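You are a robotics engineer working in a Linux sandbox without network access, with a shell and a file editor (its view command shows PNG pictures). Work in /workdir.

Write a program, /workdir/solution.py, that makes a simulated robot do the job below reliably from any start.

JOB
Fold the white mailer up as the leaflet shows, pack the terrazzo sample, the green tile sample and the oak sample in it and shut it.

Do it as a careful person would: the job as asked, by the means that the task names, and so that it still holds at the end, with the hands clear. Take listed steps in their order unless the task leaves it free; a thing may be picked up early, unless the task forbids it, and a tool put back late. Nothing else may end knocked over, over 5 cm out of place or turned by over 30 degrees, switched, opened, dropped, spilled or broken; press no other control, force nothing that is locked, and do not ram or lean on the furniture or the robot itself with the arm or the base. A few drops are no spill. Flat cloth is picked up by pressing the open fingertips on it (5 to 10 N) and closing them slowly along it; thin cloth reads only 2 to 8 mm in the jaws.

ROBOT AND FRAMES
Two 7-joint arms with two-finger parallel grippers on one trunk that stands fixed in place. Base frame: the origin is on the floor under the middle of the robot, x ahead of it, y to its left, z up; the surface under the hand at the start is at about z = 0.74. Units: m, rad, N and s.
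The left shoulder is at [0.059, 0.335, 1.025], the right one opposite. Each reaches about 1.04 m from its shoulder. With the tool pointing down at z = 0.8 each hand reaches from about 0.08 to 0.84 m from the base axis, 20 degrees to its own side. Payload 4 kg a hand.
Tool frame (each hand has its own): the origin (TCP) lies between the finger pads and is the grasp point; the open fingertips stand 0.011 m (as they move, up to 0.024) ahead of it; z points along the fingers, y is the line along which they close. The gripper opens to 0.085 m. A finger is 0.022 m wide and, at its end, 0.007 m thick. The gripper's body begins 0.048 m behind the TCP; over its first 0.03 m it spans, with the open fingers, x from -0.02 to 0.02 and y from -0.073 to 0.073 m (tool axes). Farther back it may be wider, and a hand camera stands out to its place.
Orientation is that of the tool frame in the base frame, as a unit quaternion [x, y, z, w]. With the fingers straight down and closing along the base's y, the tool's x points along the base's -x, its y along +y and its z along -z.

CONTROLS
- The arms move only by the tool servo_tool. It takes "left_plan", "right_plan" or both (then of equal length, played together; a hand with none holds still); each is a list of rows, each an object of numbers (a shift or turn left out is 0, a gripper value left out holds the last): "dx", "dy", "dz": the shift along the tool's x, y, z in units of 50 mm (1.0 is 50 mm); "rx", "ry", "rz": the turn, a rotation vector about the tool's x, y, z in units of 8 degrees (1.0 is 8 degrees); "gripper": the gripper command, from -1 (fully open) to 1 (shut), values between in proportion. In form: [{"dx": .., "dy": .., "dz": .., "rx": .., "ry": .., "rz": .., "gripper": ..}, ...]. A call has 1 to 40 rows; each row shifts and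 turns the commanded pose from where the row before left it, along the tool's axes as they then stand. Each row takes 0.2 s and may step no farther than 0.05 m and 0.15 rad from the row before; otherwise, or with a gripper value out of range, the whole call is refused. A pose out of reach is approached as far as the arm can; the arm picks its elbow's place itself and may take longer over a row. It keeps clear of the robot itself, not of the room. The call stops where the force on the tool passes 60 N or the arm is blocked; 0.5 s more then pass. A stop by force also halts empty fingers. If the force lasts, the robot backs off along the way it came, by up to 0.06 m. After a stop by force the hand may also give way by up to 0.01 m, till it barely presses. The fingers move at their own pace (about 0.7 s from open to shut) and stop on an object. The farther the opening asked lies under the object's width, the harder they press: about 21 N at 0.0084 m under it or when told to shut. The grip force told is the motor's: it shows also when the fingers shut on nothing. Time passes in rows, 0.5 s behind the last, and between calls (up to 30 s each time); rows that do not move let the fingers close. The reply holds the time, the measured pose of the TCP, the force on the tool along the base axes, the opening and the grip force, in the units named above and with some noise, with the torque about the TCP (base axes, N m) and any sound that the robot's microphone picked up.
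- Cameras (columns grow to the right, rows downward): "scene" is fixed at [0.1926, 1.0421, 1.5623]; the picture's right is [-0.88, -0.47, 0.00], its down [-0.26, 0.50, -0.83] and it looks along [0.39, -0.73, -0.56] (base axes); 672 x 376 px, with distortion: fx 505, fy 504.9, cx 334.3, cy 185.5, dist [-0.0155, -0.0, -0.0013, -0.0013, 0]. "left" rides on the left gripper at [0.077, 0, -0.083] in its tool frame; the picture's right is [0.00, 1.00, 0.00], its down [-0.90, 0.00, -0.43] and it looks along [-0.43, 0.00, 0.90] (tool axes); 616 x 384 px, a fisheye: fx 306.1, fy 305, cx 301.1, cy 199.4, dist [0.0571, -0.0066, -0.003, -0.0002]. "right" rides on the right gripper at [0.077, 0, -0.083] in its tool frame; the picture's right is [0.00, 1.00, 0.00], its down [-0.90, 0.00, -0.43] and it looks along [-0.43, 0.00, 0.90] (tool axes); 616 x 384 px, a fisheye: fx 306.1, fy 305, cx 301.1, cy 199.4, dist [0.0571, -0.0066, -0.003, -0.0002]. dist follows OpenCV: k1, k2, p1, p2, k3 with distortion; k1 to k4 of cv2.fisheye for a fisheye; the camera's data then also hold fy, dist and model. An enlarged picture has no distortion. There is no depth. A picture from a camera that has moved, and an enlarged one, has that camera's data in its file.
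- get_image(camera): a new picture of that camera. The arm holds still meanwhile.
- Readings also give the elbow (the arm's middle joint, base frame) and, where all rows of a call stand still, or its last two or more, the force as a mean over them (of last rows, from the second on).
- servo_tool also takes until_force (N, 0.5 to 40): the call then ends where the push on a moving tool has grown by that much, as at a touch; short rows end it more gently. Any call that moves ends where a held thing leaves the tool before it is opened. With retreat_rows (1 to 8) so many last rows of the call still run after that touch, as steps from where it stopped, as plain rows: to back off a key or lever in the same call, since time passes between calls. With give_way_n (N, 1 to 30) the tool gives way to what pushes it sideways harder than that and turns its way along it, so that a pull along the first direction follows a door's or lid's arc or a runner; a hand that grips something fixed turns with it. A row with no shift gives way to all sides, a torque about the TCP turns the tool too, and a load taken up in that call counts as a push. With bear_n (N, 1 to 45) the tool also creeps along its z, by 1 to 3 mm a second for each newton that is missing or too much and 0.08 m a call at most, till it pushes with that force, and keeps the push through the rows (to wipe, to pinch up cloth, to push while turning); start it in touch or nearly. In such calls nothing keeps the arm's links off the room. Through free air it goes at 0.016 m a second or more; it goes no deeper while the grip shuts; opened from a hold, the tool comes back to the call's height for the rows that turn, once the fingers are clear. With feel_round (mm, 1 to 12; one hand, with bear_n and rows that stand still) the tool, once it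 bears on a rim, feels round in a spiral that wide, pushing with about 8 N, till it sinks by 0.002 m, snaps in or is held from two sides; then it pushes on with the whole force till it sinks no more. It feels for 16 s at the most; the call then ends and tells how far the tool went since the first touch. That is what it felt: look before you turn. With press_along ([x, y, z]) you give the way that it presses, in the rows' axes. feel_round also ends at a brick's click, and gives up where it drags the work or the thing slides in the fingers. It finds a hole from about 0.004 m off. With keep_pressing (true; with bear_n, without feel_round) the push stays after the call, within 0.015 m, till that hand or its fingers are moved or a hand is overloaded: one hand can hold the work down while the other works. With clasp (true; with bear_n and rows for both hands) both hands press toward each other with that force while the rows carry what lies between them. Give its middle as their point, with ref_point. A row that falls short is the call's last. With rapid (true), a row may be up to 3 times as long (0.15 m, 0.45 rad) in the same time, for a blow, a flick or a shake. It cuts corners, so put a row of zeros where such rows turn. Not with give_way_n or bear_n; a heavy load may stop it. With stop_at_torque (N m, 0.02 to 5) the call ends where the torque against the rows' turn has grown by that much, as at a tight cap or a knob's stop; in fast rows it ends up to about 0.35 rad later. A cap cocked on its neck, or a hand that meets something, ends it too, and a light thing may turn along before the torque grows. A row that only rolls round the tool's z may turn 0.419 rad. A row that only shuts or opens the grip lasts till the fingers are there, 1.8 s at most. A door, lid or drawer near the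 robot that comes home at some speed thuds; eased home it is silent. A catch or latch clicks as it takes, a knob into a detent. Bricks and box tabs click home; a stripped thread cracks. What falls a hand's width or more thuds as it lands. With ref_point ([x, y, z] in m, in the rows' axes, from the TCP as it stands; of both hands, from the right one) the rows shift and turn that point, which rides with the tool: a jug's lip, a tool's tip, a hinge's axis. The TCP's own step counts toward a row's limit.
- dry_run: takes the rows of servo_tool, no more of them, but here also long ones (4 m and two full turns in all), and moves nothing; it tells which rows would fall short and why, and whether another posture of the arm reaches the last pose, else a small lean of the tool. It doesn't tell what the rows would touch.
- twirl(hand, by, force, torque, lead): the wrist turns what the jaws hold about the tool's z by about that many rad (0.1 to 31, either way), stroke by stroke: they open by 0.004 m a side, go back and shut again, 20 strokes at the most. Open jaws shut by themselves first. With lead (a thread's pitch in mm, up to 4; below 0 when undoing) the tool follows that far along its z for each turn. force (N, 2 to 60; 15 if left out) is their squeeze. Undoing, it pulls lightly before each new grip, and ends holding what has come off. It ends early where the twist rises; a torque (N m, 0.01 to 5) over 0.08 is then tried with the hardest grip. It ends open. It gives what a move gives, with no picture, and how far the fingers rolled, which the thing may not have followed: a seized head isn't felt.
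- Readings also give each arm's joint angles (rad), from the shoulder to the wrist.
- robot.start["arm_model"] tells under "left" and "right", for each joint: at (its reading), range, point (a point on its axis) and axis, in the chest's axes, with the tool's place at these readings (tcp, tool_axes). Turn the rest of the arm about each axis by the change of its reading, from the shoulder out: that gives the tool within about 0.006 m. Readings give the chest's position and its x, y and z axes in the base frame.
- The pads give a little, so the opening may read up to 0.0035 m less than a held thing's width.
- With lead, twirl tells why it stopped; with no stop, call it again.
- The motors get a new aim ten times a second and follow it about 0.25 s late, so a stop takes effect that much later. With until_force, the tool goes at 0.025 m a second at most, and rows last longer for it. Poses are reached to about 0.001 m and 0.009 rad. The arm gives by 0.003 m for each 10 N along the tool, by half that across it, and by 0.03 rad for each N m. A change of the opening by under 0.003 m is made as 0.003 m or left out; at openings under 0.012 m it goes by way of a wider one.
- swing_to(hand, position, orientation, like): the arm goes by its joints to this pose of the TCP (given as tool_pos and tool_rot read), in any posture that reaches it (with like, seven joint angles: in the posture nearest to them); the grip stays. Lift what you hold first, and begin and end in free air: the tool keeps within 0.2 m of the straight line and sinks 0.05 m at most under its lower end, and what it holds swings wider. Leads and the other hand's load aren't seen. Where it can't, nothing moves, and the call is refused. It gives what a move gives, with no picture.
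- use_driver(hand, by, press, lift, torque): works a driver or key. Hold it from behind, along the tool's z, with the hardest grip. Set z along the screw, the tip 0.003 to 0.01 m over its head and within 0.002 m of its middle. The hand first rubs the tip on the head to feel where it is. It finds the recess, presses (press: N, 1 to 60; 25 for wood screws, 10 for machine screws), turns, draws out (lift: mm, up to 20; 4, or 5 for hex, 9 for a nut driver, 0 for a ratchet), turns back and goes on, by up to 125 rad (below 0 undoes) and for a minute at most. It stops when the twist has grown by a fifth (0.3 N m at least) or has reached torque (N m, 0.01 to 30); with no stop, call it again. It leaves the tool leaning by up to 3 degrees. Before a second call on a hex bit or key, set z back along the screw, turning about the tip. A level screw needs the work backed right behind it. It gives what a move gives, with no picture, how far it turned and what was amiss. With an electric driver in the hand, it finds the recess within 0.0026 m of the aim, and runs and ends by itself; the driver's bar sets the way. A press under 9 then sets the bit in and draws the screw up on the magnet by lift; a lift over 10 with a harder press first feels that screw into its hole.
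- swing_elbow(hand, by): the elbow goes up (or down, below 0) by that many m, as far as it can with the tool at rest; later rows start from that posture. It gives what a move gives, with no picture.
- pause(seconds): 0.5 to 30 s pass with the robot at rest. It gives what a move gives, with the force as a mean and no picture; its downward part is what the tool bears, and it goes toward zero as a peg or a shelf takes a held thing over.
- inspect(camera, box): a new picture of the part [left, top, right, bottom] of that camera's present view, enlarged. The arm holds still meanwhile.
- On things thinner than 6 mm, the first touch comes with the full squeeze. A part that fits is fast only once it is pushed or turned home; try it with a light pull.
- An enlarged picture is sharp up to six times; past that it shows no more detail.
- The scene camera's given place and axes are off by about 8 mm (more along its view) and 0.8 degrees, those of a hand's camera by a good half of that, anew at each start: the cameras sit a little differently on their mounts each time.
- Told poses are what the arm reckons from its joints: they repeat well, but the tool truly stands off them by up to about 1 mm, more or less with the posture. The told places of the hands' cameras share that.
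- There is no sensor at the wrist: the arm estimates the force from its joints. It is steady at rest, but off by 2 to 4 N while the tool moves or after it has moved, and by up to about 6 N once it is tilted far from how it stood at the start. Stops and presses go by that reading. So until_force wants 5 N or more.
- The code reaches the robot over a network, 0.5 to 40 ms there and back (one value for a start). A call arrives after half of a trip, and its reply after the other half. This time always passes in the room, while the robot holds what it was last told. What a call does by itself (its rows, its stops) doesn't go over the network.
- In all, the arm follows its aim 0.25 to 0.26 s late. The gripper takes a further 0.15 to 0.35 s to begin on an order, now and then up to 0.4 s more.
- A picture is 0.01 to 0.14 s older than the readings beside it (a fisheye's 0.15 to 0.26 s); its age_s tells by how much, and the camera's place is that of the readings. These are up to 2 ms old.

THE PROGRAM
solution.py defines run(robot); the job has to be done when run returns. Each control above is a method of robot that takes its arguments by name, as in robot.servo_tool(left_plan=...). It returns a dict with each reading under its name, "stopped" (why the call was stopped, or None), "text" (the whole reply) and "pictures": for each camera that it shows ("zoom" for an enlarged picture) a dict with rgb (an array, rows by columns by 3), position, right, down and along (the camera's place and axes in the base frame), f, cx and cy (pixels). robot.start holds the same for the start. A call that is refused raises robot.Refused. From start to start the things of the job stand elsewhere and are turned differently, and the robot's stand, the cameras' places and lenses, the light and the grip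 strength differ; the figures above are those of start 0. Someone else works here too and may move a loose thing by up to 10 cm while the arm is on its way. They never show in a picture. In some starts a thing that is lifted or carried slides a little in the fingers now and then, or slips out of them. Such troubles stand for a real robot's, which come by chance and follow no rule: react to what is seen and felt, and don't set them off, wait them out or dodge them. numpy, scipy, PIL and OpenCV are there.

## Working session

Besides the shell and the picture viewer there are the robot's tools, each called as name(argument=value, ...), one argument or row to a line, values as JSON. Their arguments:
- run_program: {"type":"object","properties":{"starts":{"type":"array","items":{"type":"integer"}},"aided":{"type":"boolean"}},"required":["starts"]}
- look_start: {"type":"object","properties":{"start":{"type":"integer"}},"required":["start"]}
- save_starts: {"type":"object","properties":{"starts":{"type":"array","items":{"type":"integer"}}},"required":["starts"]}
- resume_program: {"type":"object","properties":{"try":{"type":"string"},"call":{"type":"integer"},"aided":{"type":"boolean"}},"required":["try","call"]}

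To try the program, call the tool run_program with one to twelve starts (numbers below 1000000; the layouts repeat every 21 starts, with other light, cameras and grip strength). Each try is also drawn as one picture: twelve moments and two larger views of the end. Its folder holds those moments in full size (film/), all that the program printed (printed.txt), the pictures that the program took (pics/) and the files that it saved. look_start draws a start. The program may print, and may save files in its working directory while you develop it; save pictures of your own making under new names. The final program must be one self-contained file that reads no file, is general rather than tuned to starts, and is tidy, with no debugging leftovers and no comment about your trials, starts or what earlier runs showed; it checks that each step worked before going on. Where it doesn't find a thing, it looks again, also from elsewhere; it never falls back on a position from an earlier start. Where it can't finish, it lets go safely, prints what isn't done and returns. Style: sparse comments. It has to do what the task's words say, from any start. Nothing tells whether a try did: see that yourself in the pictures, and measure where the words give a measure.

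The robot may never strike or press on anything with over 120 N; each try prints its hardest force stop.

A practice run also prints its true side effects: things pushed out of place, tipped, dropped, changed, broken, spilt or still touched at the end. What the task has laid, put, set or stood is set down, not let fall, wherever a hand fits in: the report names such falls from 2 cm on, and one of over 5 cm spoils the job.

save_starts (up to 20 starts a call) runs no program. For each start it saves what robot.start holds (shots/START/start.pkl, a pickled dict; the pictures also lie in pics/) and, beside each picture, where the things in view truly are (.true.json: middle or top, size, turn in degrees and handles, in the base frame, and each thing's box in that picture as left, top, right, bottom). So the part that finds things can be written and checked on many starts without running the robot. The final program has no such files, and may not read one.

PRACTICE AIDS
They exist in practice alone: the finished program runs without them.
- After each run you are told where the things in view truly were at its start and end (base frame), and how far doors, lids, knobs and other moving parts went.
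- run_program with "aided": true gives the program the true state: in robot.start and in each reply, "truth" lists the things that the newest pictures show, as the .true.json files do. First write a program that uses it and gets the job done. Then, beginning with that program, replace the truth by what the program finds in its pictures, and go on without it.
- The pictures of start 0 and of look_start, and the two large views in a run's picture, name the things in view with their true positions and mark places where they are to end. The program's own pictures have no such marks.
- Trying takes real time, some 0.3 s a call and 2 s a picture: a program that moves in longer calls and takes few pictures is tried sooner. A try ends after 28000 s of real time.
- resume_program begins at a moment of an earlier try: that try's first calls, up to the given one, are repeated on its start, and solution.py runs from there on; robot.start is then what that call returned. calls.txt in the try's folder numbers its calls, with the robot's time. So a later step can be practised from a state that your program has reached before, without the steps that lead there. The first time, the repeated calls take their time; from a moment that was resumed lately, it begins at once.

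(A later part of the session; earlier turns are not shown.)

```bash
cd /workdir && cat src/a_core.py src/b_rig.py
```

```text
"""Folds a roll-end mailer, packs three samples in it and shuts it.

Lengths are in mm, angles in degrees. The mailer's frame has its origin on the table under the middle of the
base, X along the base and Y toward the lid. side = +1 is the right hand and the mailer's +X end.
"""
import re
from contextlib import contextmanager, suppress

import cv2
import numpy as np
from scipy import ndimage
from scipy.spatial.transform import Rotation

EX, EY, EZ = np.eye(3)
HAND = {1: 'right', -1: 'left'}


class Trouble(Exception):
    pass


def vec(*v):
    return np.array(v, float)


def unit(v):
    return np.asarray(v, float) / np.linalg.norm(v)


def sin(a):
    return np.sin(np.radians(a))


def cos(a):
    return np.cos(np.radians(a))


def wrap(a, period=360):
    return (a + period / 2) % period - period / 2


def turn(axis, angle):
    return Rotation.from_rotvec(unit(axis) * np.radians(angle)).as_matrix()


def axes(z, x):
    z = unit(z)
    x = unit(np.asarray(x, float) - z * np.dot(x, z))
    return np.column_stack([x, np.cross(z, x), z])


def reach(opening):
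    """How far the fingertips stand ahead of the TCP."""
    return 24 + 57.2 * (np.sqrt(1 - ((opening / 2 - 5.5) / 57.2) ** 2) - 0.9954)


class Pose:
    """A pose of the TCP with the opening of the fingers."""

    def __init__(self, p, R, opening):
        self.p, self.R, self.opening = np.asarray(p, float), R, opening

    def shifted(self, *d):
        return Pose(self.p + vec(*d), self.R, self.opening)

    def backed(self, distance):
        return self.shifted(*(-distance * self.R[:, 2]))

    def opened(self, opening):
        return Pose(self.p, self.R, opening)

    def mirrored(self, side):
        if side > 0:
            return self
        return Pose(self.p * (-1, 1, 1), np.diag([-1, 1, 1]) @ self.R @ np.diag([1, -1, 1]), self.opening)

    def tip(self):
        return self.p + self.R[:, 2] * reach(self.opening)


def tip_at(point, R, opening=0, finger=0):
    """The pose that puts the middle of the fingertips (or the inner edge of finger +-1) at a point."""
    return Pose(np.asarray(point, float) - R @ vec(0, finger * opening / 2, reach(opening)), R, opening)


class Place:
    """A frame that lies on the table."""

    def __init__(self, x, y, yaw, z):
        self.x, self.y, self.yaw, self.z = x, y, wrap(yaw), z
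        self.o, self.R = vec(x, y, z), turn(EZ, yaw)

    def world(self, points):
        return np.asarray(points, float) @ self.R.T + self.o

    def local(self, points):
        return (np.asarray(points, float) - self.o) @ self.R

    def moved(self, x, y):
        return Place(*self.world((x, y, 0))[:2], self.yaw, self.z)

    def toward(self, other, shares):
        change = vec(other.x - self.x, other.y - self.y, wrap(other.yaw - self.yaw))
        return Place(*(vec(self.x, self.y, self.yaw) + shares * change), self.z)

    def distance(self, other):
        return np.linalg.norm(self.o - other.o)

    def near(self, other, distance, angle, period=360):
        return self.distance(other) < distance and abs(wrap(self.yaw - other.yaw, period)) < angle

    def __call__(self, pose):
        return Pose(self.world(pose.p), self.R @ pose.R, pose.opening)


# ---------------------------------------------------------------- the blank

CARD = 3.0
WALL_Y, SIDE_X, WALL_H = 51.6, 93.3, 68.7


def both_sides(half):
    return half + [(-x, y) for x, y in half[::-1]]


def make_panels():
    """name: (parent, a point of the crease, the way from the crease into the panel, outline), all laid flat."""
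    ear = [(90, 53.7), (133.5, 54), (137.5, 58), (137.5, 102), (112, 116.5), (90, 118)]
    wing = [(82, 123), (91, 124), (100, 127), (112, 134), (123, 143), (133, 154), (141.5, 165), (141.5, 192.5),
            (82, 213)]
    tuck = [(77.5, 220.1), (77.5, 260.5), (75.8, 269), (71, 276), (64, 280.8), (55.5, 282.5)]
    panels = {
        'base': (None, None, None, both_sides([(93.3, -51.6), (93.3, 51.6)])),
        'front': ('base', (0, -51.6), (0, -1), both_sides([(90, -120.3), (90, -51.6)])),
        'back': ('base', (0, 51.6), (0, 1), both_sides([(90, 51.6), (90, 120.3)])),
        'lid': ('back', (0, 120.3), (0, 1), both_sides([(82, 120.3), (82, 220.1)])),
        'tuck': ('lid', (0, 220.1), (0, 1), both_sides(tuck)),
    }
    for s in (1, -1):
        for name, parent, x, outline in (
                ('front ear', 'front', 90, [(x, -y) for x, y in ear]),
                ('back ear', 'back', 90, ear),
                ('wing', 'lid', 82, wing),
                ('outer', 'base', 93.3, [(93.3, -52), (162.3, -52), (162.3, 52), (93.3, 52)]),
                ('top', ('outer', s), 162.3, [(162.3, -48.3), (169.1, -48), (169.1, 48), (162.3, 48.3)]),
                ('inner', ('top', s), 169.1, [(169.1, -48), (236.5, -45), (236.5, 45), (169.1, 48)])):
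            panels[name, s] = (parent, (s * x, 0), (s, 0), [(s * u, v) for u, v in outline])
    return panels


PANELS = make_panels()


def lineage(name):
    return [name] + lineage(PANELS[name][0]) if name else []


def fold(angles):
    """The rotation and shift that take each flat panel to its folded place."""
    frames = {'base': (np.eye(3), np.zeros(3))}
    for name, (parent, crease, way, _) in PANELS.items():
        if parent:
            R, t = frames[parent]
            angle = angles.get(name, 0)
            if angle:
                Q, c = turn((way[1], -way[0], 0), angle), vec(*crease, CARD / 2)
                R, t = R @ Q, t + R @ (c - Q @ c)
            frames[name] = R, t
    return frames


def on_panel(name, angles, x, y, z=0.0):
    """Where a point of the flat blank goes; z = 0 is the outer face."""
    R, t = fold(angles)[name]
    return R @ vec(x, y, z) + t


def riding(pose, name, angles):
    """Where a pose that is fixed to a panel of the flat blank goes."""
    R, t = fold(angles)[name]
    return Pose(R @ pose.p + t, R @ pose.R, pose.opening)


def sweep(start, end, step):
    return np.linspace(start, end, max(2, int(np.ceil(abs(end - start) / step)) + 1))

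# ---------------------------------------------------------------- the robot

POSTURE = (-12, 28, -50, 81, 18, 88, 150)


def split(R, side):
    """Lean (a rotation vector) and camera bearing of a tool, the bearing within the wrist's range."""
    axis = np.cross(-EZ, R[:, 2])
    lean = axis * np.arctan2(np.linalg.norm(axis), -R[2, 2]) / max(np.linalg.norm(axis), 1e-9)
    x = Rotation.from_rotvec(-lean).apply(R[:, 0])
    return np.r_[lean, np.radians((np.degrees(np.arctan2(side * x[1], -x[0])) + 50) % 360 - 50)]


def join(parts, side):
    return Rotation.from_rotvec(parts[:3]).as_matrix() @ axes(-EZ, (-np.cos(parts[3]), side * np.sin(parts[3]), 0))


class Rig:
    """Keeps the commanded poses, since the robot's rows are steps from them."""

    def __init__(self, robot):
        self.robot, self.state = robot, robot.start
        self.aim = {side: self.pose(side) for side in HAND}
        self.clicks = 0

    def call(self, name, **arguments):
        reply = getattr(self.robot, name)(**arguments)
        self.clicks += len(re.findall(r'heard:.*click', reply['text']))
        if 'left_tool_pos' in reply:
            self.state = reply
        return reply

    def read(self, side, name):
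        return np.array(self.state[f'{HAND[side]}_{name}'], float)

    def pose(self, side):
        return Pose(1000 * self.read(side, 'tool_pos'), Rotation.from_quat(self.read(side, 'tool_rot')).as_matrix(),
                    1000 * float(self.read(side, 'opening')))

    def force(self, side):
        return self.read(side, 'wrist_force')

    def settle(self, *sides):
        """Takes the measured pose as the commanded one, as the steps drift. Only for hands that touch nothing."""
        for side in sides:
            self.aim[side] = self.pose(side).opened(self.aim[side].opening)

    def steps(self, side, path, pace):
        poses, last = [], self.aim[side]
        for goal in path:
            a, b = split(last.R, side), split(goal.R, side)
            swing = np.degrees(np.linalg.norm(b[:3] - a[:3]))
            size = max(np.linalg.norm(goal.p - last.p) / pace, swing / 7)
            n = max(1, int(np.ceil(max(size, np.degrees(abs(b[3] - a[3])) / 8))))
            while True:
                part = [Pose(last.p + (goal.p - last.p) * t, join(a + (b - a) * t, side), goal.opening)
                        for t in np.arange(1, n + 1) / n]
                turns = [Rotation.from_matrix(u.R.T @ v.R).magnitude() for u, v in zip([last] + part, part)]
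                if max(turns) < 0.147:
                    break
                n += 1
            poses += part
            last = goal
        return poses

    def rows(self, side, poses):
        rows = []
        for goal in poses:
            last, self.aim[side] = self.aim[side], goal
            step = np.r_[last.R.T @ (goal.p - last.p) / 50,
                         Rotation.from_matrix(last.R.T @ goal.R).as_rotvec(degrees=True) / 8,
                         np.clip(1 - goal.opening / 42.5, -1, 1)]
            rows.append(dict(zip(('dx', 'dy', 'dz', 'rx', 'ry', 'rz', 'gripper'), map(float, step))))
        return rows

    def move(self, paths, pace=35, carrying=False, **options):
        """Takes each hand through its poses at pace mm a row."""
        poses = {side: self.steps(side, path, pace) for side, path in paths.items()}
        while any(poses.values()):
            n = max(map(len, poses.values()))
            poses = {side: path + [(path or [self.aim[side]])[-1]] * (n - len(path)) for side, path in poses.items()}
            plans = {HAND[side] + '_plan': self.rows(side, path[:40]) for side, path in poses.items()}
            reply = self.call('servo_tool', **plans, **options)
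            if not reply['stopped'] and 'out of reach' not in reply['text']:
                poses = {side: path[40:] for side, path in poses.items()}
                continue
            wanted = dict(self.aim)
            self.settle(*(HAND if reply['stopped'] else poses))
            # Card that slides off half open fingers also counts as a lost load.
            if carrying or 'left the tool' not in str(reply['stopped']):
                raise Trouble(f"a move was cut short ({reply['stopped'] or 'out of reach'})")
            row = min(int(re.findall(r'row (\d+)', reply['stopped'] + ' row 40')[0]), 40, n)
            poses = {side: self.steps(side, poses[side][row - 1:] if side in poses else [wanted[side]], 45)
                     for side in HAND}

    def go(self, side, *path, **options):
        self.move({side: path}, **options)

    def approach(self, goals, slack=4, **options):
        """Goes gently to the poses. A touch ends the move, and is a trouble if it comes more than slack too soon."""
        self.settle(*goals)
        try:
            self.move({side: [pose] for side, pose in goals.items()}, pace=5, until_force=12, **options)
        except Trouble:
            if any(np.linalg.norm(self.pose(side).p - pose.p) > slack for side, pose in goals.items()):
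                raise

    def holds(self, side, least):
        """Whether something keeps the fingers that much farther apart than they were told to be."""
        return self.pose(side).opening > self.aim[side].opening + least

    def swing(self, side, pose):
        """Goes to a pose in the posture that leaves the wrist its whole range."""
        with suppress(self.robot.Refused):
            self.call('swing_to', hand=HAND[side], position=list(pose.p / 1000), like=list(np.radians(POSTURE)),
                      orientation=list(Rotation.from_matrix(pose.R).as_quat()))
        self.settle(side)

    def wrist_flipped(self, side):
        return self.read(side, 'joint angles')[5] < 0

    def pause(self, seconds):
        self.call('pause', seconds=seconds)

    def picture(self, camera):
        return self.call('get_image', camera=camera)['pictures'][camera]
```

```bash
cd /workdir && cat src/c_eyes.py src/d_plan.py
```

```text
# ---------------------------------------------------------------- seeing

TABLE_Z = 740.0
SAMPLES = {'terrazzo': (100, 52, 16), 'green tile': (105, 50, 16), 'oak': (110, 52, 16)}
BLOOM = .55  # pixels by which bright card seems to swell
RIDGE = 1.2
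CELL = 4.0
GRID = np.stack(np.meshgrid(np.arange(240, 1060, CELL), np.arange(-680, 680, CELL), indexing='ij'), -1)


def raster(polygons, corner=GRID[0, 0], shape=GRID.shape[:2]):
    mask = np.zeros(shape, np.uint8)
    for polygon in polygons:
        cells = (np.asarray(polygon)[:, :2] - corner) / CELL
        cv2.fillPoly(mask, [np.round(16 * cells[:, ::-1]).astype(np.int32)], 1, shift=4)
    return mask


def lifted(outline, z=0.0):
    outline = np.asarray(outline, float)
    return np.concatenate([outline, np.full(outline.shape[:-1] + (1,), z)], -1)


def oblong(length, width, z=0.0):
    return lifted(both_sides([(length / 2, -width / 2), (length / 2, width / 2)]), z)


BLANK = [lifted(panel[3]) for panel in PANELS.values()]


class View:
    """A picture of a hand's camera. mount corrects the camera's told place and axes."""

    def __init__(self, picture, side, mount):
        self.side, self.mount = side, mount
        self.rgb = picture['rgb'].astype(np.float32)
        self.origin = 1000 * np.array(picture['position'])
        self.R = np.column_stack([picture[name] for name in ('right', 'down', 'along')])
        self.centre, self.focal = vec(picture['cx'], picture['cy']), vec(picture['f'], picture['fy'])
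        self.lens = np.r_[np.array(picture['dist'])[::-1], 1]
        bright = cv2.blur(self.rgb.max(2), (3, 3))
        bright /= np.median(bright[:240])
        dim = cv2.connectedComponents(cv2.morphologyEx(np.uint8(bright < .36), cv2.MORPH_OPEN, np.ones((7, 7))))[1]
        black = cv2.morphologyEx(np.uint8(bright < .17), cv2.MORPH_OPEN, np.ones((7, 7)))
        grippers = black | (np.isin(dim, dim[-1]) & (dim > 0))
        self.clear = np.float32(cv2.dilate(grippers, np.ones((23, 23))) == 0)

    def balance(self, white):
        """level is high on card, lit or shaded, and low on the brown of the table and of cut edges."""
        self.white = white
        self.level = np.float32(2.5 * self.rgb[..., 2] / white[2] - 1.5 * self.rgb[..., 0] / white[0])

    def eye(self):
        return self.origin + self.R @ self.mount[:3]

    def project(self, points, mount=None):
        mount = self.mount if mount is None else mount
        local = ((points - self.origin) @ self.R - mount[:3]) @ Rotation.from_rotvec(mount[3:], degrees=True).as_matrix()
        radius = np.maximum(np.hypot(local[..., 0], local[..., 1]), 1e-9)
        angle = np.minimum(np.arctan2(radius, local[..., 2]), 1.4)
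        return self.centre + self.focal * local[..., :2] * (angle * np.polyval(self.lens, angle ** 2) / radius)[..., None]

    @staticmethod
    def read(image, pixels):
        return cv2.remap(image, np.float32(pixels), None, cv2.INTER_LINEAR, borderMode=cv2.BORDER_CONSTANT)

    def covered(self, polygons):
        mask = np.zeros(self.rgb.shape[:2], np.uint8)
        for polygon in polygons:
            outline = np.linspace(polygon, np.roll(polygon, -1, 0), 4, endpoint=False, axis=1).reshape(-1, 3)
            cv2.fillPoly(mask, [np.round(self.project(outline)).astype(np.int32)], 1)
        return np.float32(cv2.dilate(mask, np.ones((3, 3))))

    def from_above(self, height):
        """The colours of a level plane on GRID, and where they are seen."""
        pixels = self.project(lifted(GRID, TABLE_Z + height))
        return self.read(self.rgb, pixels), self.read(self.clear, pixels) > .99


def search(evidence, polygons, yaws, rim):
    """Finds the place where the evidence is high in the polygons and low round them."""
    size = int(max(np.linalg.norm(polygon, axis=1).max() for polygon in polygons) / CELL) + rim + 2
    padded = np.pad(np.float32(evidence), size)
    best = -np.inf, None
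    for yaw in yaws:
        inside = raster([polygon @ turn(EZ, yaw).T for polygon in polygons], -size * CELL, (2 * size + 1,) * 2)
        around = cv2.dilate(inside, np.ones((2 * rim + 1,) * 2)) - inside
        score = cv2.matchTemplate(padded, np.float32(inside / inside.sum() - around / around.sum()) / 2, cv2.TM_CCORR)
        cell = np.unravel_index(score.argmax(), score.shape)
        if score[cell] > best[0]:
            best = score[cell], Place(*GRID[cell], yaw, TABLE_Z)
    return best


def blend(maps):
    return sum(value * weight for value, weight in maps) / np.maximum(sum(weight * 1. for _, weight in maps), .01)


def make_edges():
    """Points along the outlines of both faces: panel, point, way out of it, normal, crease (the base for a cut)."""
    rows = []
    flat = [np.float32(panel[3]) for panel in PANELS.values()]
    for index, outline in enumerate(flat):
        for a, b in zip(outline, np.roll(outline, -1, 0)):
            out = unit((b[1] - a[1], a[0] - b[0]))
            out *= np.sign(out @ (a - outline.mean(0)))
            count = int(np.linalg.norm(b - a) / 6)
            for t in (np.arange(count) + .5) / max(count, 1):
                p = a + t * (b - a)
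                notch_or_tab = abs(p[0]) < 14 and p[1] < -120 or abs(p[1]) < 14 and abs(p[0]) > 236
                beyond = tuple(map(float, p + .6 * out))
                crease = max([max(index, other) for other, shape in enumerate(flat)
                              if cv2.pointPolygonTest(shape, beyond, False) >= 0], default=0)
                if not notch_or_tab:
                    rows += [(index, (*p, z), (*out, 0), (0, 0, face), crease) for z, face in ((0, -1), (CARD, 1))]
    return [np.array(column) for column in zip(*rows)]


EDGE_PANEL, EDGE_POINT, EDGE_OUT, EDGE_NORMAL, EDGE_CREASE = make_edges()


class Shape:
    """The mailer at a place, with its creases at some angles."""

    def __init__(self, place, angles):
        self.place, self.angles = place, angles
        frames = fold(angles).values()
        self.R = np.array([place.R @ R for R, _ in frames])
        self.t = np.array([place.world(t) for _, t in frames])
        self.ridge = np.clip(-EDGE_NORMAL[:, 2] * vec(*[angles.get(name, 0) for name in PANELS])[EDGE_CREASE], 0, 90)
        self.points = self.turned(EDGE_POINT + RIDGE * sin(self.ridge)[:, None] * EDGE_OUT) + self.t[EDGE_PANEL]

    def turned(self, vectors):
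        return np.einsum('nij,nj->ni', self.R[EDGE_PANEL], vectors)

    def latched(self, side):
        return self.angles.get(('top', side), 0) > 80

    def hidden(self):
        inside = ['tuck', ('wing', 1), ('wing', -1)] if self.angles.get('lid', 0) > 80 else []
        return inside + [(ear, side) for side in HAND if self.latched(side) for ear in ('front ear', 'back ear')]

    def polygons(self):
        return [(panel + (0, 0, CARD / 2)) @ R.T + t for panel, R, t in zip(BLANK, self.R, self.t)]

    def depth(self, eye, targets, own):
        """How far behind each target its ray meets another panel than its own."""
        nearest = np.full(len(targets), np.inf)
        for index, (panel, R, t) in enumerate(zip(BLANK, self.R, self.t)):
            start, ray = (eye - t) @ R, (targets - eye) @ R
            share = (CARD / 2 - start[2]) / (ray[:, 2] + 1e-9)
            offset = (start + share[:, None] * ray)[:, None] - panel
            side = np.roll(panel, -1, 0) - panel
            area = side[:, 0] * offset[..., 1] - side[:, 1] * offset[..., 0]
            inside = ((area >= 0).all(1) | (area <= 0).all(1)) & (share > 0) & (own != index)
            nearest = np.minimum(nearest, np.where(inside, share, np.inf))
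        return (nearest - 1) * np.linalg.norm(targets - eye, axis=1)

    def edges(self, view, unknown=()):
        """The outline points where the level drops in a view: their numbers, pixels, and the way of the drop."""
        eye, normal, out = view.eye(), self.turned(EDGE_NORMAL), self.turned(EDGE_OUT)
        sight = eye - self.points
        sight /= np.linalg.norm(sight, axis=1, keepdims=True)
        face, cut = (normal * sight).sum(1) > .2, (EDGE_CREASE == 0) & ((out * sight).sum(1) > .4)
        lit = (self.ridge > 50) & (normal[:, 2] > .8)
        pixels = view.project(self.points)
        known = np.array([not set(lineage(name)) & {*unknown, *self.hidden()} for name in PANELS])[EDGE_PANEL]
        which = np.flatnonzero((face | cut) & known & (view.read(view.clear, pixels[None])[0] > .99))
        points, pixels, out, normal, own = (column[which] for column in (self.points, pixels, out, normal, EDGE_PANEL))
        face, cut = face[which, None], cut[which, None]
        along = view.project(points + np.cross(normal, out)) - pixels
        step = along[:, ::-1] * (1, -1) / np.linalg.norm(along, axis=1, keepdims=True)
        step *= np.sign((step * (view.project(points + np.where(cut, -normal, out)) - pixels)).sum(1, keepdims=True))
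        card_beside = self.depth(eye, points + np.where(face, 5 * out, 2 * normal), own) < 1e6
        free = ((self.depth(eye, points - np.where(cut, .5, 3) * out, own) > 0)
                & np.where(face[:, 0], cut[:, 0] | lit[which] | ~card_beside, card_beside))
        return which[free], pixels[free], step[free]

    def support(self, views, unknown=()):
        """By how much the pictures speak for this shape rather than against it."""
        drops = [steps_across(view, pixels, step, 1.5)[1].max(1)
                 for view in views for _, pixels, step in [self.edges(view, unknown)] if len(pixels)]
        return sum((np.clip(drop / .25, 0, 1) - .45).sum() for drop in drops)

    def bent(self, angles):
        return Shape(self.place, {**self.angles, **angles})


def steps_across(view, pixels, step, window):
    """How much darker it gets at each offset along step; the offsets are half a pixel apart."""
    offsets = np.arange(-window - 1.5, window + 1.6, .5)
    line = pixels[:, None] + (offsets[:, None] + BLOOM) * step[:, None]
    along = step[:, None, ::-1] * (1, -1)
    level = sum(view.read(view.level, line + k * along) for k in (-1.5, -.5, .5, 1.5)) / 4
    return offsets[3:-3], (level[:, :-6] + level[:, 1:-5] + level[:, 2:-4] - level[:, 4:-2] - level[:, 5:-1] - level[:, 6:]) / 3


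def fit(views, shape, spreads, windows, calibrate=False, unknown=()):
    """Moves the mailer's outline onto the edges in the pictures. spreads tells how unsure each angle is."""
    names = list(spreads)
    mounts = {view.side: view.mount for view in views} if calibrate else {}
    x = np.r_[shape.place.x, shape.place.y, shape.place.yaw, [shape.angles.get(name, 0) for name in names]]
    count = len(x)
    prior = np.r_[x, np.zeros(6 * len(mounts))]
    spread = np.r_[15, 15, 5, [spreads[name] for name in names], [5, 5, 5, .6, .6, .6] * len(mounts)]
    x = np.concatenate([x, *mounts.values()])

    def shape_of(x):
        return Shape(Place(*x[:3], shape.place.z), {**shape.angles, **dict(zip(names, x[3:]))})

    for window in windows:
        now = shape_of(x)
        nudged = [shape_of(x + .1 * e).points for e in np.eye(len(x))[:count]]
        slopes, misses, weights = [], [], []
        for view in views:
            which, pixels, step = now.edges(view, unknown)
            if not len(which):
                continue
            offsets, drop = steps_across(view, pixels, step, window)
            peak = np.clip((drop * np.exp(-.5 * (offsets / window) ** 2)).argmax(1), 1, len(offsets) - 2)
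            a, b, c = (drop[np.arange(len(peak)), peak + k] for k in (-1, 0, 1))
            misses.append(offsets[peak] + np.clip(.25 * (c - a) / np.maximum(2 * b - a - c, 1e-6), -.5, .5))
            weights.append(np.clip(b / .25, 0, 1) ** 2)
            moved = [view.project(points[which]) for points in nudged]
            for side in mounts:
                moved += [view.project(now.points[which], view.mount + .1 * e * (side == view.side)) for e in np.eye(6)]
            slopes.append(((np.array(moved) - pixels) * step).sum(2).T / .1)
        if not slopes:
            return shape, 0
        slopes, misses, weights = map(np.concatenate, (slopes, misses, weights))
        change = np.zeros(len(x))
        for scale in np.geomspace(window, max(window / 6, .5), 5):
            w = weights / (1 + ((misses - slopes @ change) / scale) ** 2) / (3 * scale) ** 2
            normal = slopes.T @ (slopes * w[:, None]) + np.diag(spread ** -2.)
            change = np.linalg.solve(normal, slopes.T @ (w * misses) + (prior - x) / spread ** 2)
        x = x + change
        for mount, value in zip(mounts.values(), x[count:].reshape(-1, 6)):
            mount[:] = value
    return shape_of(x), np.mean(weights * (abs(misses) < 1.2))


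def locate(views, shape, unknown):
    """Searches a wide area for a mailer of this shape."""
    moves = np.stack(np.meshgrid(*[np.arange(-130, 131, 10)] * 2, 0), -1).reshape(-1, 1, 3)
    probes = []
    for view in views:
        which = shape.edges(view, unknown)[0]
        which = which[shape.depth(view.eye(), (shape.points + 12 * shape.turned(EDGE_OUT))[which], EDGE_PANEL[which]) > 1e6][::3]
        rims = [shape.place.local((shape.points + k * shape.turned(EDGE_OUT))[which]) for k in (-8, 8)]
        probes += [(view, cv2.blur(view.level, (5, 5)), rims)] * (len(which) > 0)
    best = 0, shape.place
    for yaw in shape.place.yaw + np.arange(-48, 49, 4):
        place, score = Place(shape.place.x, shape.place.y, yaw, TABLE_Z), np.zeros(len(moves))
        for view, level, rims in probes:
            inner, outer = (view.project(place.world(points) + moves) for points in rims)
            score += (np.clip(view.read(level, inner) - view.read(level, outer), -.3, .3) * view.read(view.clear, outer)).sum(1)
        if score.max() > best[0]:
            best = score.max(), Place(*(place.o + moves[score.argmax(), 0])[:2], yaw, TABLE_Z)
    return Shape(best[1], shape.angles)


def follow(views, shape, ranges):
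    """Finds the mailer again. ranges holds the least and the greatest angle of the creases that may have changed."""
    expected, unknown = shape.angles, set(ranges)
    shape, _ = fit(views, shape, {}, (14, 14, 10, 6, 4, 3), unknown=unknown)
    for _ in range(2):
        for name, (low, high) in ranges.items():
            unknown.discard(name)
            shape = max((shape.bent({name: angle}) for angle in sweep(low, high, 2.5)),
                        key=lambda other: other.support(views, unknown) - min(abs(other.angles[name] - expected[name]) / 10, 3))
        spreads = {name: 4 if abs(angle) > 8 else 1 for name, angle in shape.angles.items()}
        for side in filter(shape.latched, HAND):
            spreads = {name: spread for name, spread in spreads.items() if name[1] != side or name[0] == 'wing'}
            spreads.update(front=1, back=1)
        shape, match = fit(views, shape, spreads, (6, 4, 2))
    return shape, match


def find(views, guess, ranges):
    near = follow(views, guess, ranges)
    if near[1] > .55:
        return near
    far = follow(views, locate(views, guess, ranges), ranges)
    print('   find', near[1], near[0].support(views), far[1], far[0].support(views), far[0].place.distance(guess.place))  #dev
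    return max(near, far, key=lambda found: found[0].support(views))


def table_edge(views):
    """Where the brown of the table begins, or None."""
    rise = []
    for view in views:
        rgb, seen = view.from_above(0)
        colour = np.log((rgb + 1) / view.white)
        seen &= (colour[..., 2] < -.25) & (abs(GRID[..., 1]) < 480)
        brown = colour[..., 0] - colour[..., 2]
        rise.append([np.median((brown[i:i + 5].mean(0) - brown[i - 5:i].mean(0))[columns]) if columns.sum() > 20 else 0
                     for i in range(5, 80) for columns in [seen[i - 5:i + 5].all(0)]])
    rise = np.max(rise, 0)
    return GRID[5 + rise.argmax(), 0, 0] - CELL / 2 if rise.max() > .06 else None


def likeness(name, colour):
    """From -1 to 1: how much colours, as logarithms of their share of white, are those of a sample."""
    red, green, blue = np.moveaxis(colour, -1, 0)
    return np.clip({'terrazzo': (green + .25) * 10,
                    'green tile': (green - red - .05) * 14,
                    'oak': np.minimum((1.5 * red - blue - .2) * 10, (red + .6) * 8)}[name], -1, 1)


class Eyes:
    def __init__(self, rig):
        self.rig = rig
        self.mounts = {side: np.zeros(6) for side in HAND}
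        self.white = {}

    def views(self, sides=HAND):
        self.rig.pause(.5)
        views = [View(self.rig.picture(HAND[side]), side, self.mounts[side]) for side in sides]
        for view in views:
            if view.side not in self.white:
                rgb, seen = view.from_above(CARD)
                near = rgb[seen & (abs(GRID[..., 0] - 620) < 230) & (abs(GRID[..., 1]) < 380)]
                self.white[view.side] = np.median(near[near[:, 2] >= np.percentile(near[:, 2], 88)], 0)
            view.balance(self.white[view.side])
        return views

    @staticmethod
    def blank(views, calibrate=False):
        evidence = blend([(np.clip((rgb[..., 2] / view.white[2] - .8) * 10, -1, 1), seen)
                          for view in views for rgb, seen in [view.from_above(CARD)]])
        score, place = search(evidence, BLANK, range(0, 360, 3), 5)
        if score > .6:
            shape, match = fit(views, Shape(place, {}), {}, (12, 8, 4, 3, 2), calibrate)
            return shape if match > .3 else None

    @staticmethod
    def sample(name, views, mailer):
        """The place of a sample on the table, or None. What the mailer covers is left out."""
        maps = []
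        for view in views:
            pixels = view.project(lifted(GRID, TABLE_Z + SAMPLES[name][2]))
            value = likeness(name, np.log((view.read(view.rgb, pixels) + 1) / view.white))
            covered = view.read(view.covered(mailer.polygons()), pixels) > .5
            maps.append((np.where(covered, -1, value), np.where(covered, .1, 1) * (view.read(view.clear, pixels) > .99)))
        outline, evidence = [oblong(*SAMPLES[name][:2])], blend(maps)
        _, place = search(evidence, outline, range(0, 180, 9), 3)
        score, place = search(evidence, outline, place.yaw + np.arange(-6, 7, 1.5), 3)
        print('   sample', name, round(float(score), 2), place.x, place.y, place.yaw)  #dev
        return place if score > .62 else None

# ---------------------------------------------------------------- making room

MIDDLE = 40  # the blank turns in the least room about this Y
WORK_ROOM = [oblong(620, 230), oblong(320, 420) + (0, 80, 0)]
UPRIGHT_REACH = 700
HULL = np.array([(x, y, z) for xs, ys, z in (((-11, 11), (-54, -40, 40, 54), 16), ((-20, 20), range(-72, 73, 18), -48),
                                             (range(-56, 101, 17), (-17, 0, 17), -86), ((40, 60, 80), (-45, 45), -135))
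                 for x in xs for y in ys])


def side_of(point):
    return 1 if point[1] < 0 else -1


def from_shoulder(points, side):
    return np.asarray(points)[..., :2] - vec(59, -335 * side)


def rim(name, place):
    corners = place.world(oblong(*SAMPLES[name][:2]))
    return np.concatenate([np.linspace(a, b, 8, endpoint=False) for a, b in zip(corners, np.roll(corners, -1, 0))])


class Room:
    """Tells how far points are from some polygons."""

    def __init__(self, polygons):
        self.field = CELL * ndimage.distance_transform_edt(raster(polygons) == 0)

    def __call__(self, points):
        cells = np.round((points[..., :2] - GRID[0, 0]) / CELL).astype(int)
        return self.field[tuple(np.moveaxis(np.clip(cells, 0, np.array(self.field.shape) - 1), -1, 0))]


def plan_slide(mailer, goal, samples):
    """Strokes that slide the mailer to the goal, the room they take and the samples in their way."""
    here, outline = Room(mailer.polygons()), [mailer.place.local(panel) for panel in mailer.polygons()]
    start, goal = mailer.place.moved(0, MIDDLE), goal.moved(0, MIDDLE)
    angle = wrap(goal.yaw - start.yaw)
    stops = [start, goal]
    if abs(angle) > 62:
        stops[1:] = [Place(goal.x, goal.y, start.yaw + a, goal.z) for a in sweep(0, angle, 60)]
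        if start.distance(goal) < 25:
            del stops[1]
    plans = []
    for lags in ((1, 1, 1), (1, 4, 4), (4, 1, 4), (1, 1, 4), (4, 1, 1)):
        strokes = [[a.toward(b, t ** vec(*lags)).moved(0, -MIDDLE) for t in np.linspace(0, 1, 17)]
                   for a, b in zip(stops, stops[1:])]
        swept = [place.world(panel) for stroke in strokes for place in stroke for panel in outline]
        room = Room(swept)
        plans.append((strokes, swept, [name for name, place in samples.items() for points in [rim(name, place)]
                                       if (room(points) < np.minimum(here(points) - 5, 12)).any()]))
    return min(plans, key=lambda plan: len(plan[2]))


def clearance(pose, mailer):
    """How close an upright hand comes to the mailer on its way down to a pose."""
    hull = pose.p + HULL @ pose.R.T
    gaps = np.linalg.norm(hull[:, None, :2] - mailer.points[:, :2], axis=2)
    return gaps[mailer.points[:, 2] > hull[:, None, 2] - 10].min(initial=60)


def grip_on(name, place, mailer):
    """The hand's pose on the top of a sample, clear of the mailer and with its camera clear of its forearm."""
    def merit(pose):
        bearing = np.degrees(split(pose.R, side_of(place.o))[3])
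        return clearance(pose, mailer) - 1000 * (not -40 < bearing < 300) - 20 * (not 5 < bearing < 290) - bearing / 50

    return max((place(tip_at((0, 0, 6), axes(-EZ, end * EX), SAMPLES[name][1])) for end in (1, -1)), key=merit)


def lies_well(name, samples, mailer):
    """Whether a sample is out of the way of the folding and can be picked up."""
    place = samples[name]
    points = rim(name, place)
    if all(map(mailer.latched, HAND)):
        free = clearance(grip_on(name, place, mailer), mailer) > 12
    else:
        free = Room([mailer.place.world(part) for part in WORK_ROOM])(points).min() > 0
    return (free and all(Room([rim(other, at)])(points).min() > 26 for other, at in samples.items() if other != name)
            and np.linalg.norm(from_shoulder(place.o, side_of(place.o))) < UPRIGHT_REACH)


def drag_options(name, samples, mailer, obstacles, swept, edge):
    """Costs and places of straight drags to where a sample lies well, or at least out of swept."""
    place, side = samples[name], side_of(samples[name].o)
    points = rim(name, place)
    others = [rim(other, at) for other, at in samples.items() if other != name]
    goals = GRID[::3, ::3].reshape(-1, 2)
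    goals = goals[(goals[:, 0] > edge + 75) & (goals[:, 0] < max(edge + 340, place.x))
                  & (side * goals[:, 1] < 0) & (abs(goals[:, 1]) < max(440, abs(place.y)))]
    shifts = lifted(goals - place.o[:2])
    there = points + shifts[:, None]

    def lack(polygons, margin):
        return np.maximum(margin - Room(polygons)(there).min(1), 0)

    unfit = (lack([mailer.world(part) for part in WORK_ROOM], 18) + lack(others, 45)
             + np.maximum(np.linalg.norm(from_shoulder(goals, side), axis=1) - UPRIGHT_REACH + 20, 0))
    if swept:
        unfit = lack(swept, 28) + lack(others, 20) + 3 * (unfit > 0)
    room = Room(obstacles + others)
    way = points + shifts[:, None, None] * np.linspace(0, 1, 16)[:, None, None]
    rub = np.maximum(np.minimum(room(points), 10) - room(way), 0).mean(2).sum(1)
    costs = 100 + np.linalg.norm(shifts, axis=1) + 60 * (rub + unfit)
    options = []
    for _ in range(8):
        best = costs.argmin()
        options.append((costs[best], Place(*goals[best], place.yaw, place.z)))
        costs[np.linalg.norm(goals - goals[best], axis=1) < 60] = np.inf
    return options


def plan_drag(names, samples, *surroundings):
    """The next drag toward getting the named samples placed; it may move another one out of their way."""
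    plans = []
    for name in samples:
        for cost, goal in drag_options(name, samples, *surroundings):
            rest = [drag_options(other, {**samples, name: goal}, *surroundings)[0][0] for other in names if other != name]
            plans.append((1.05 * cost + sum(rest), name, goal))
    return min(plans, key=lambda plan: plan[0])[1:]
```

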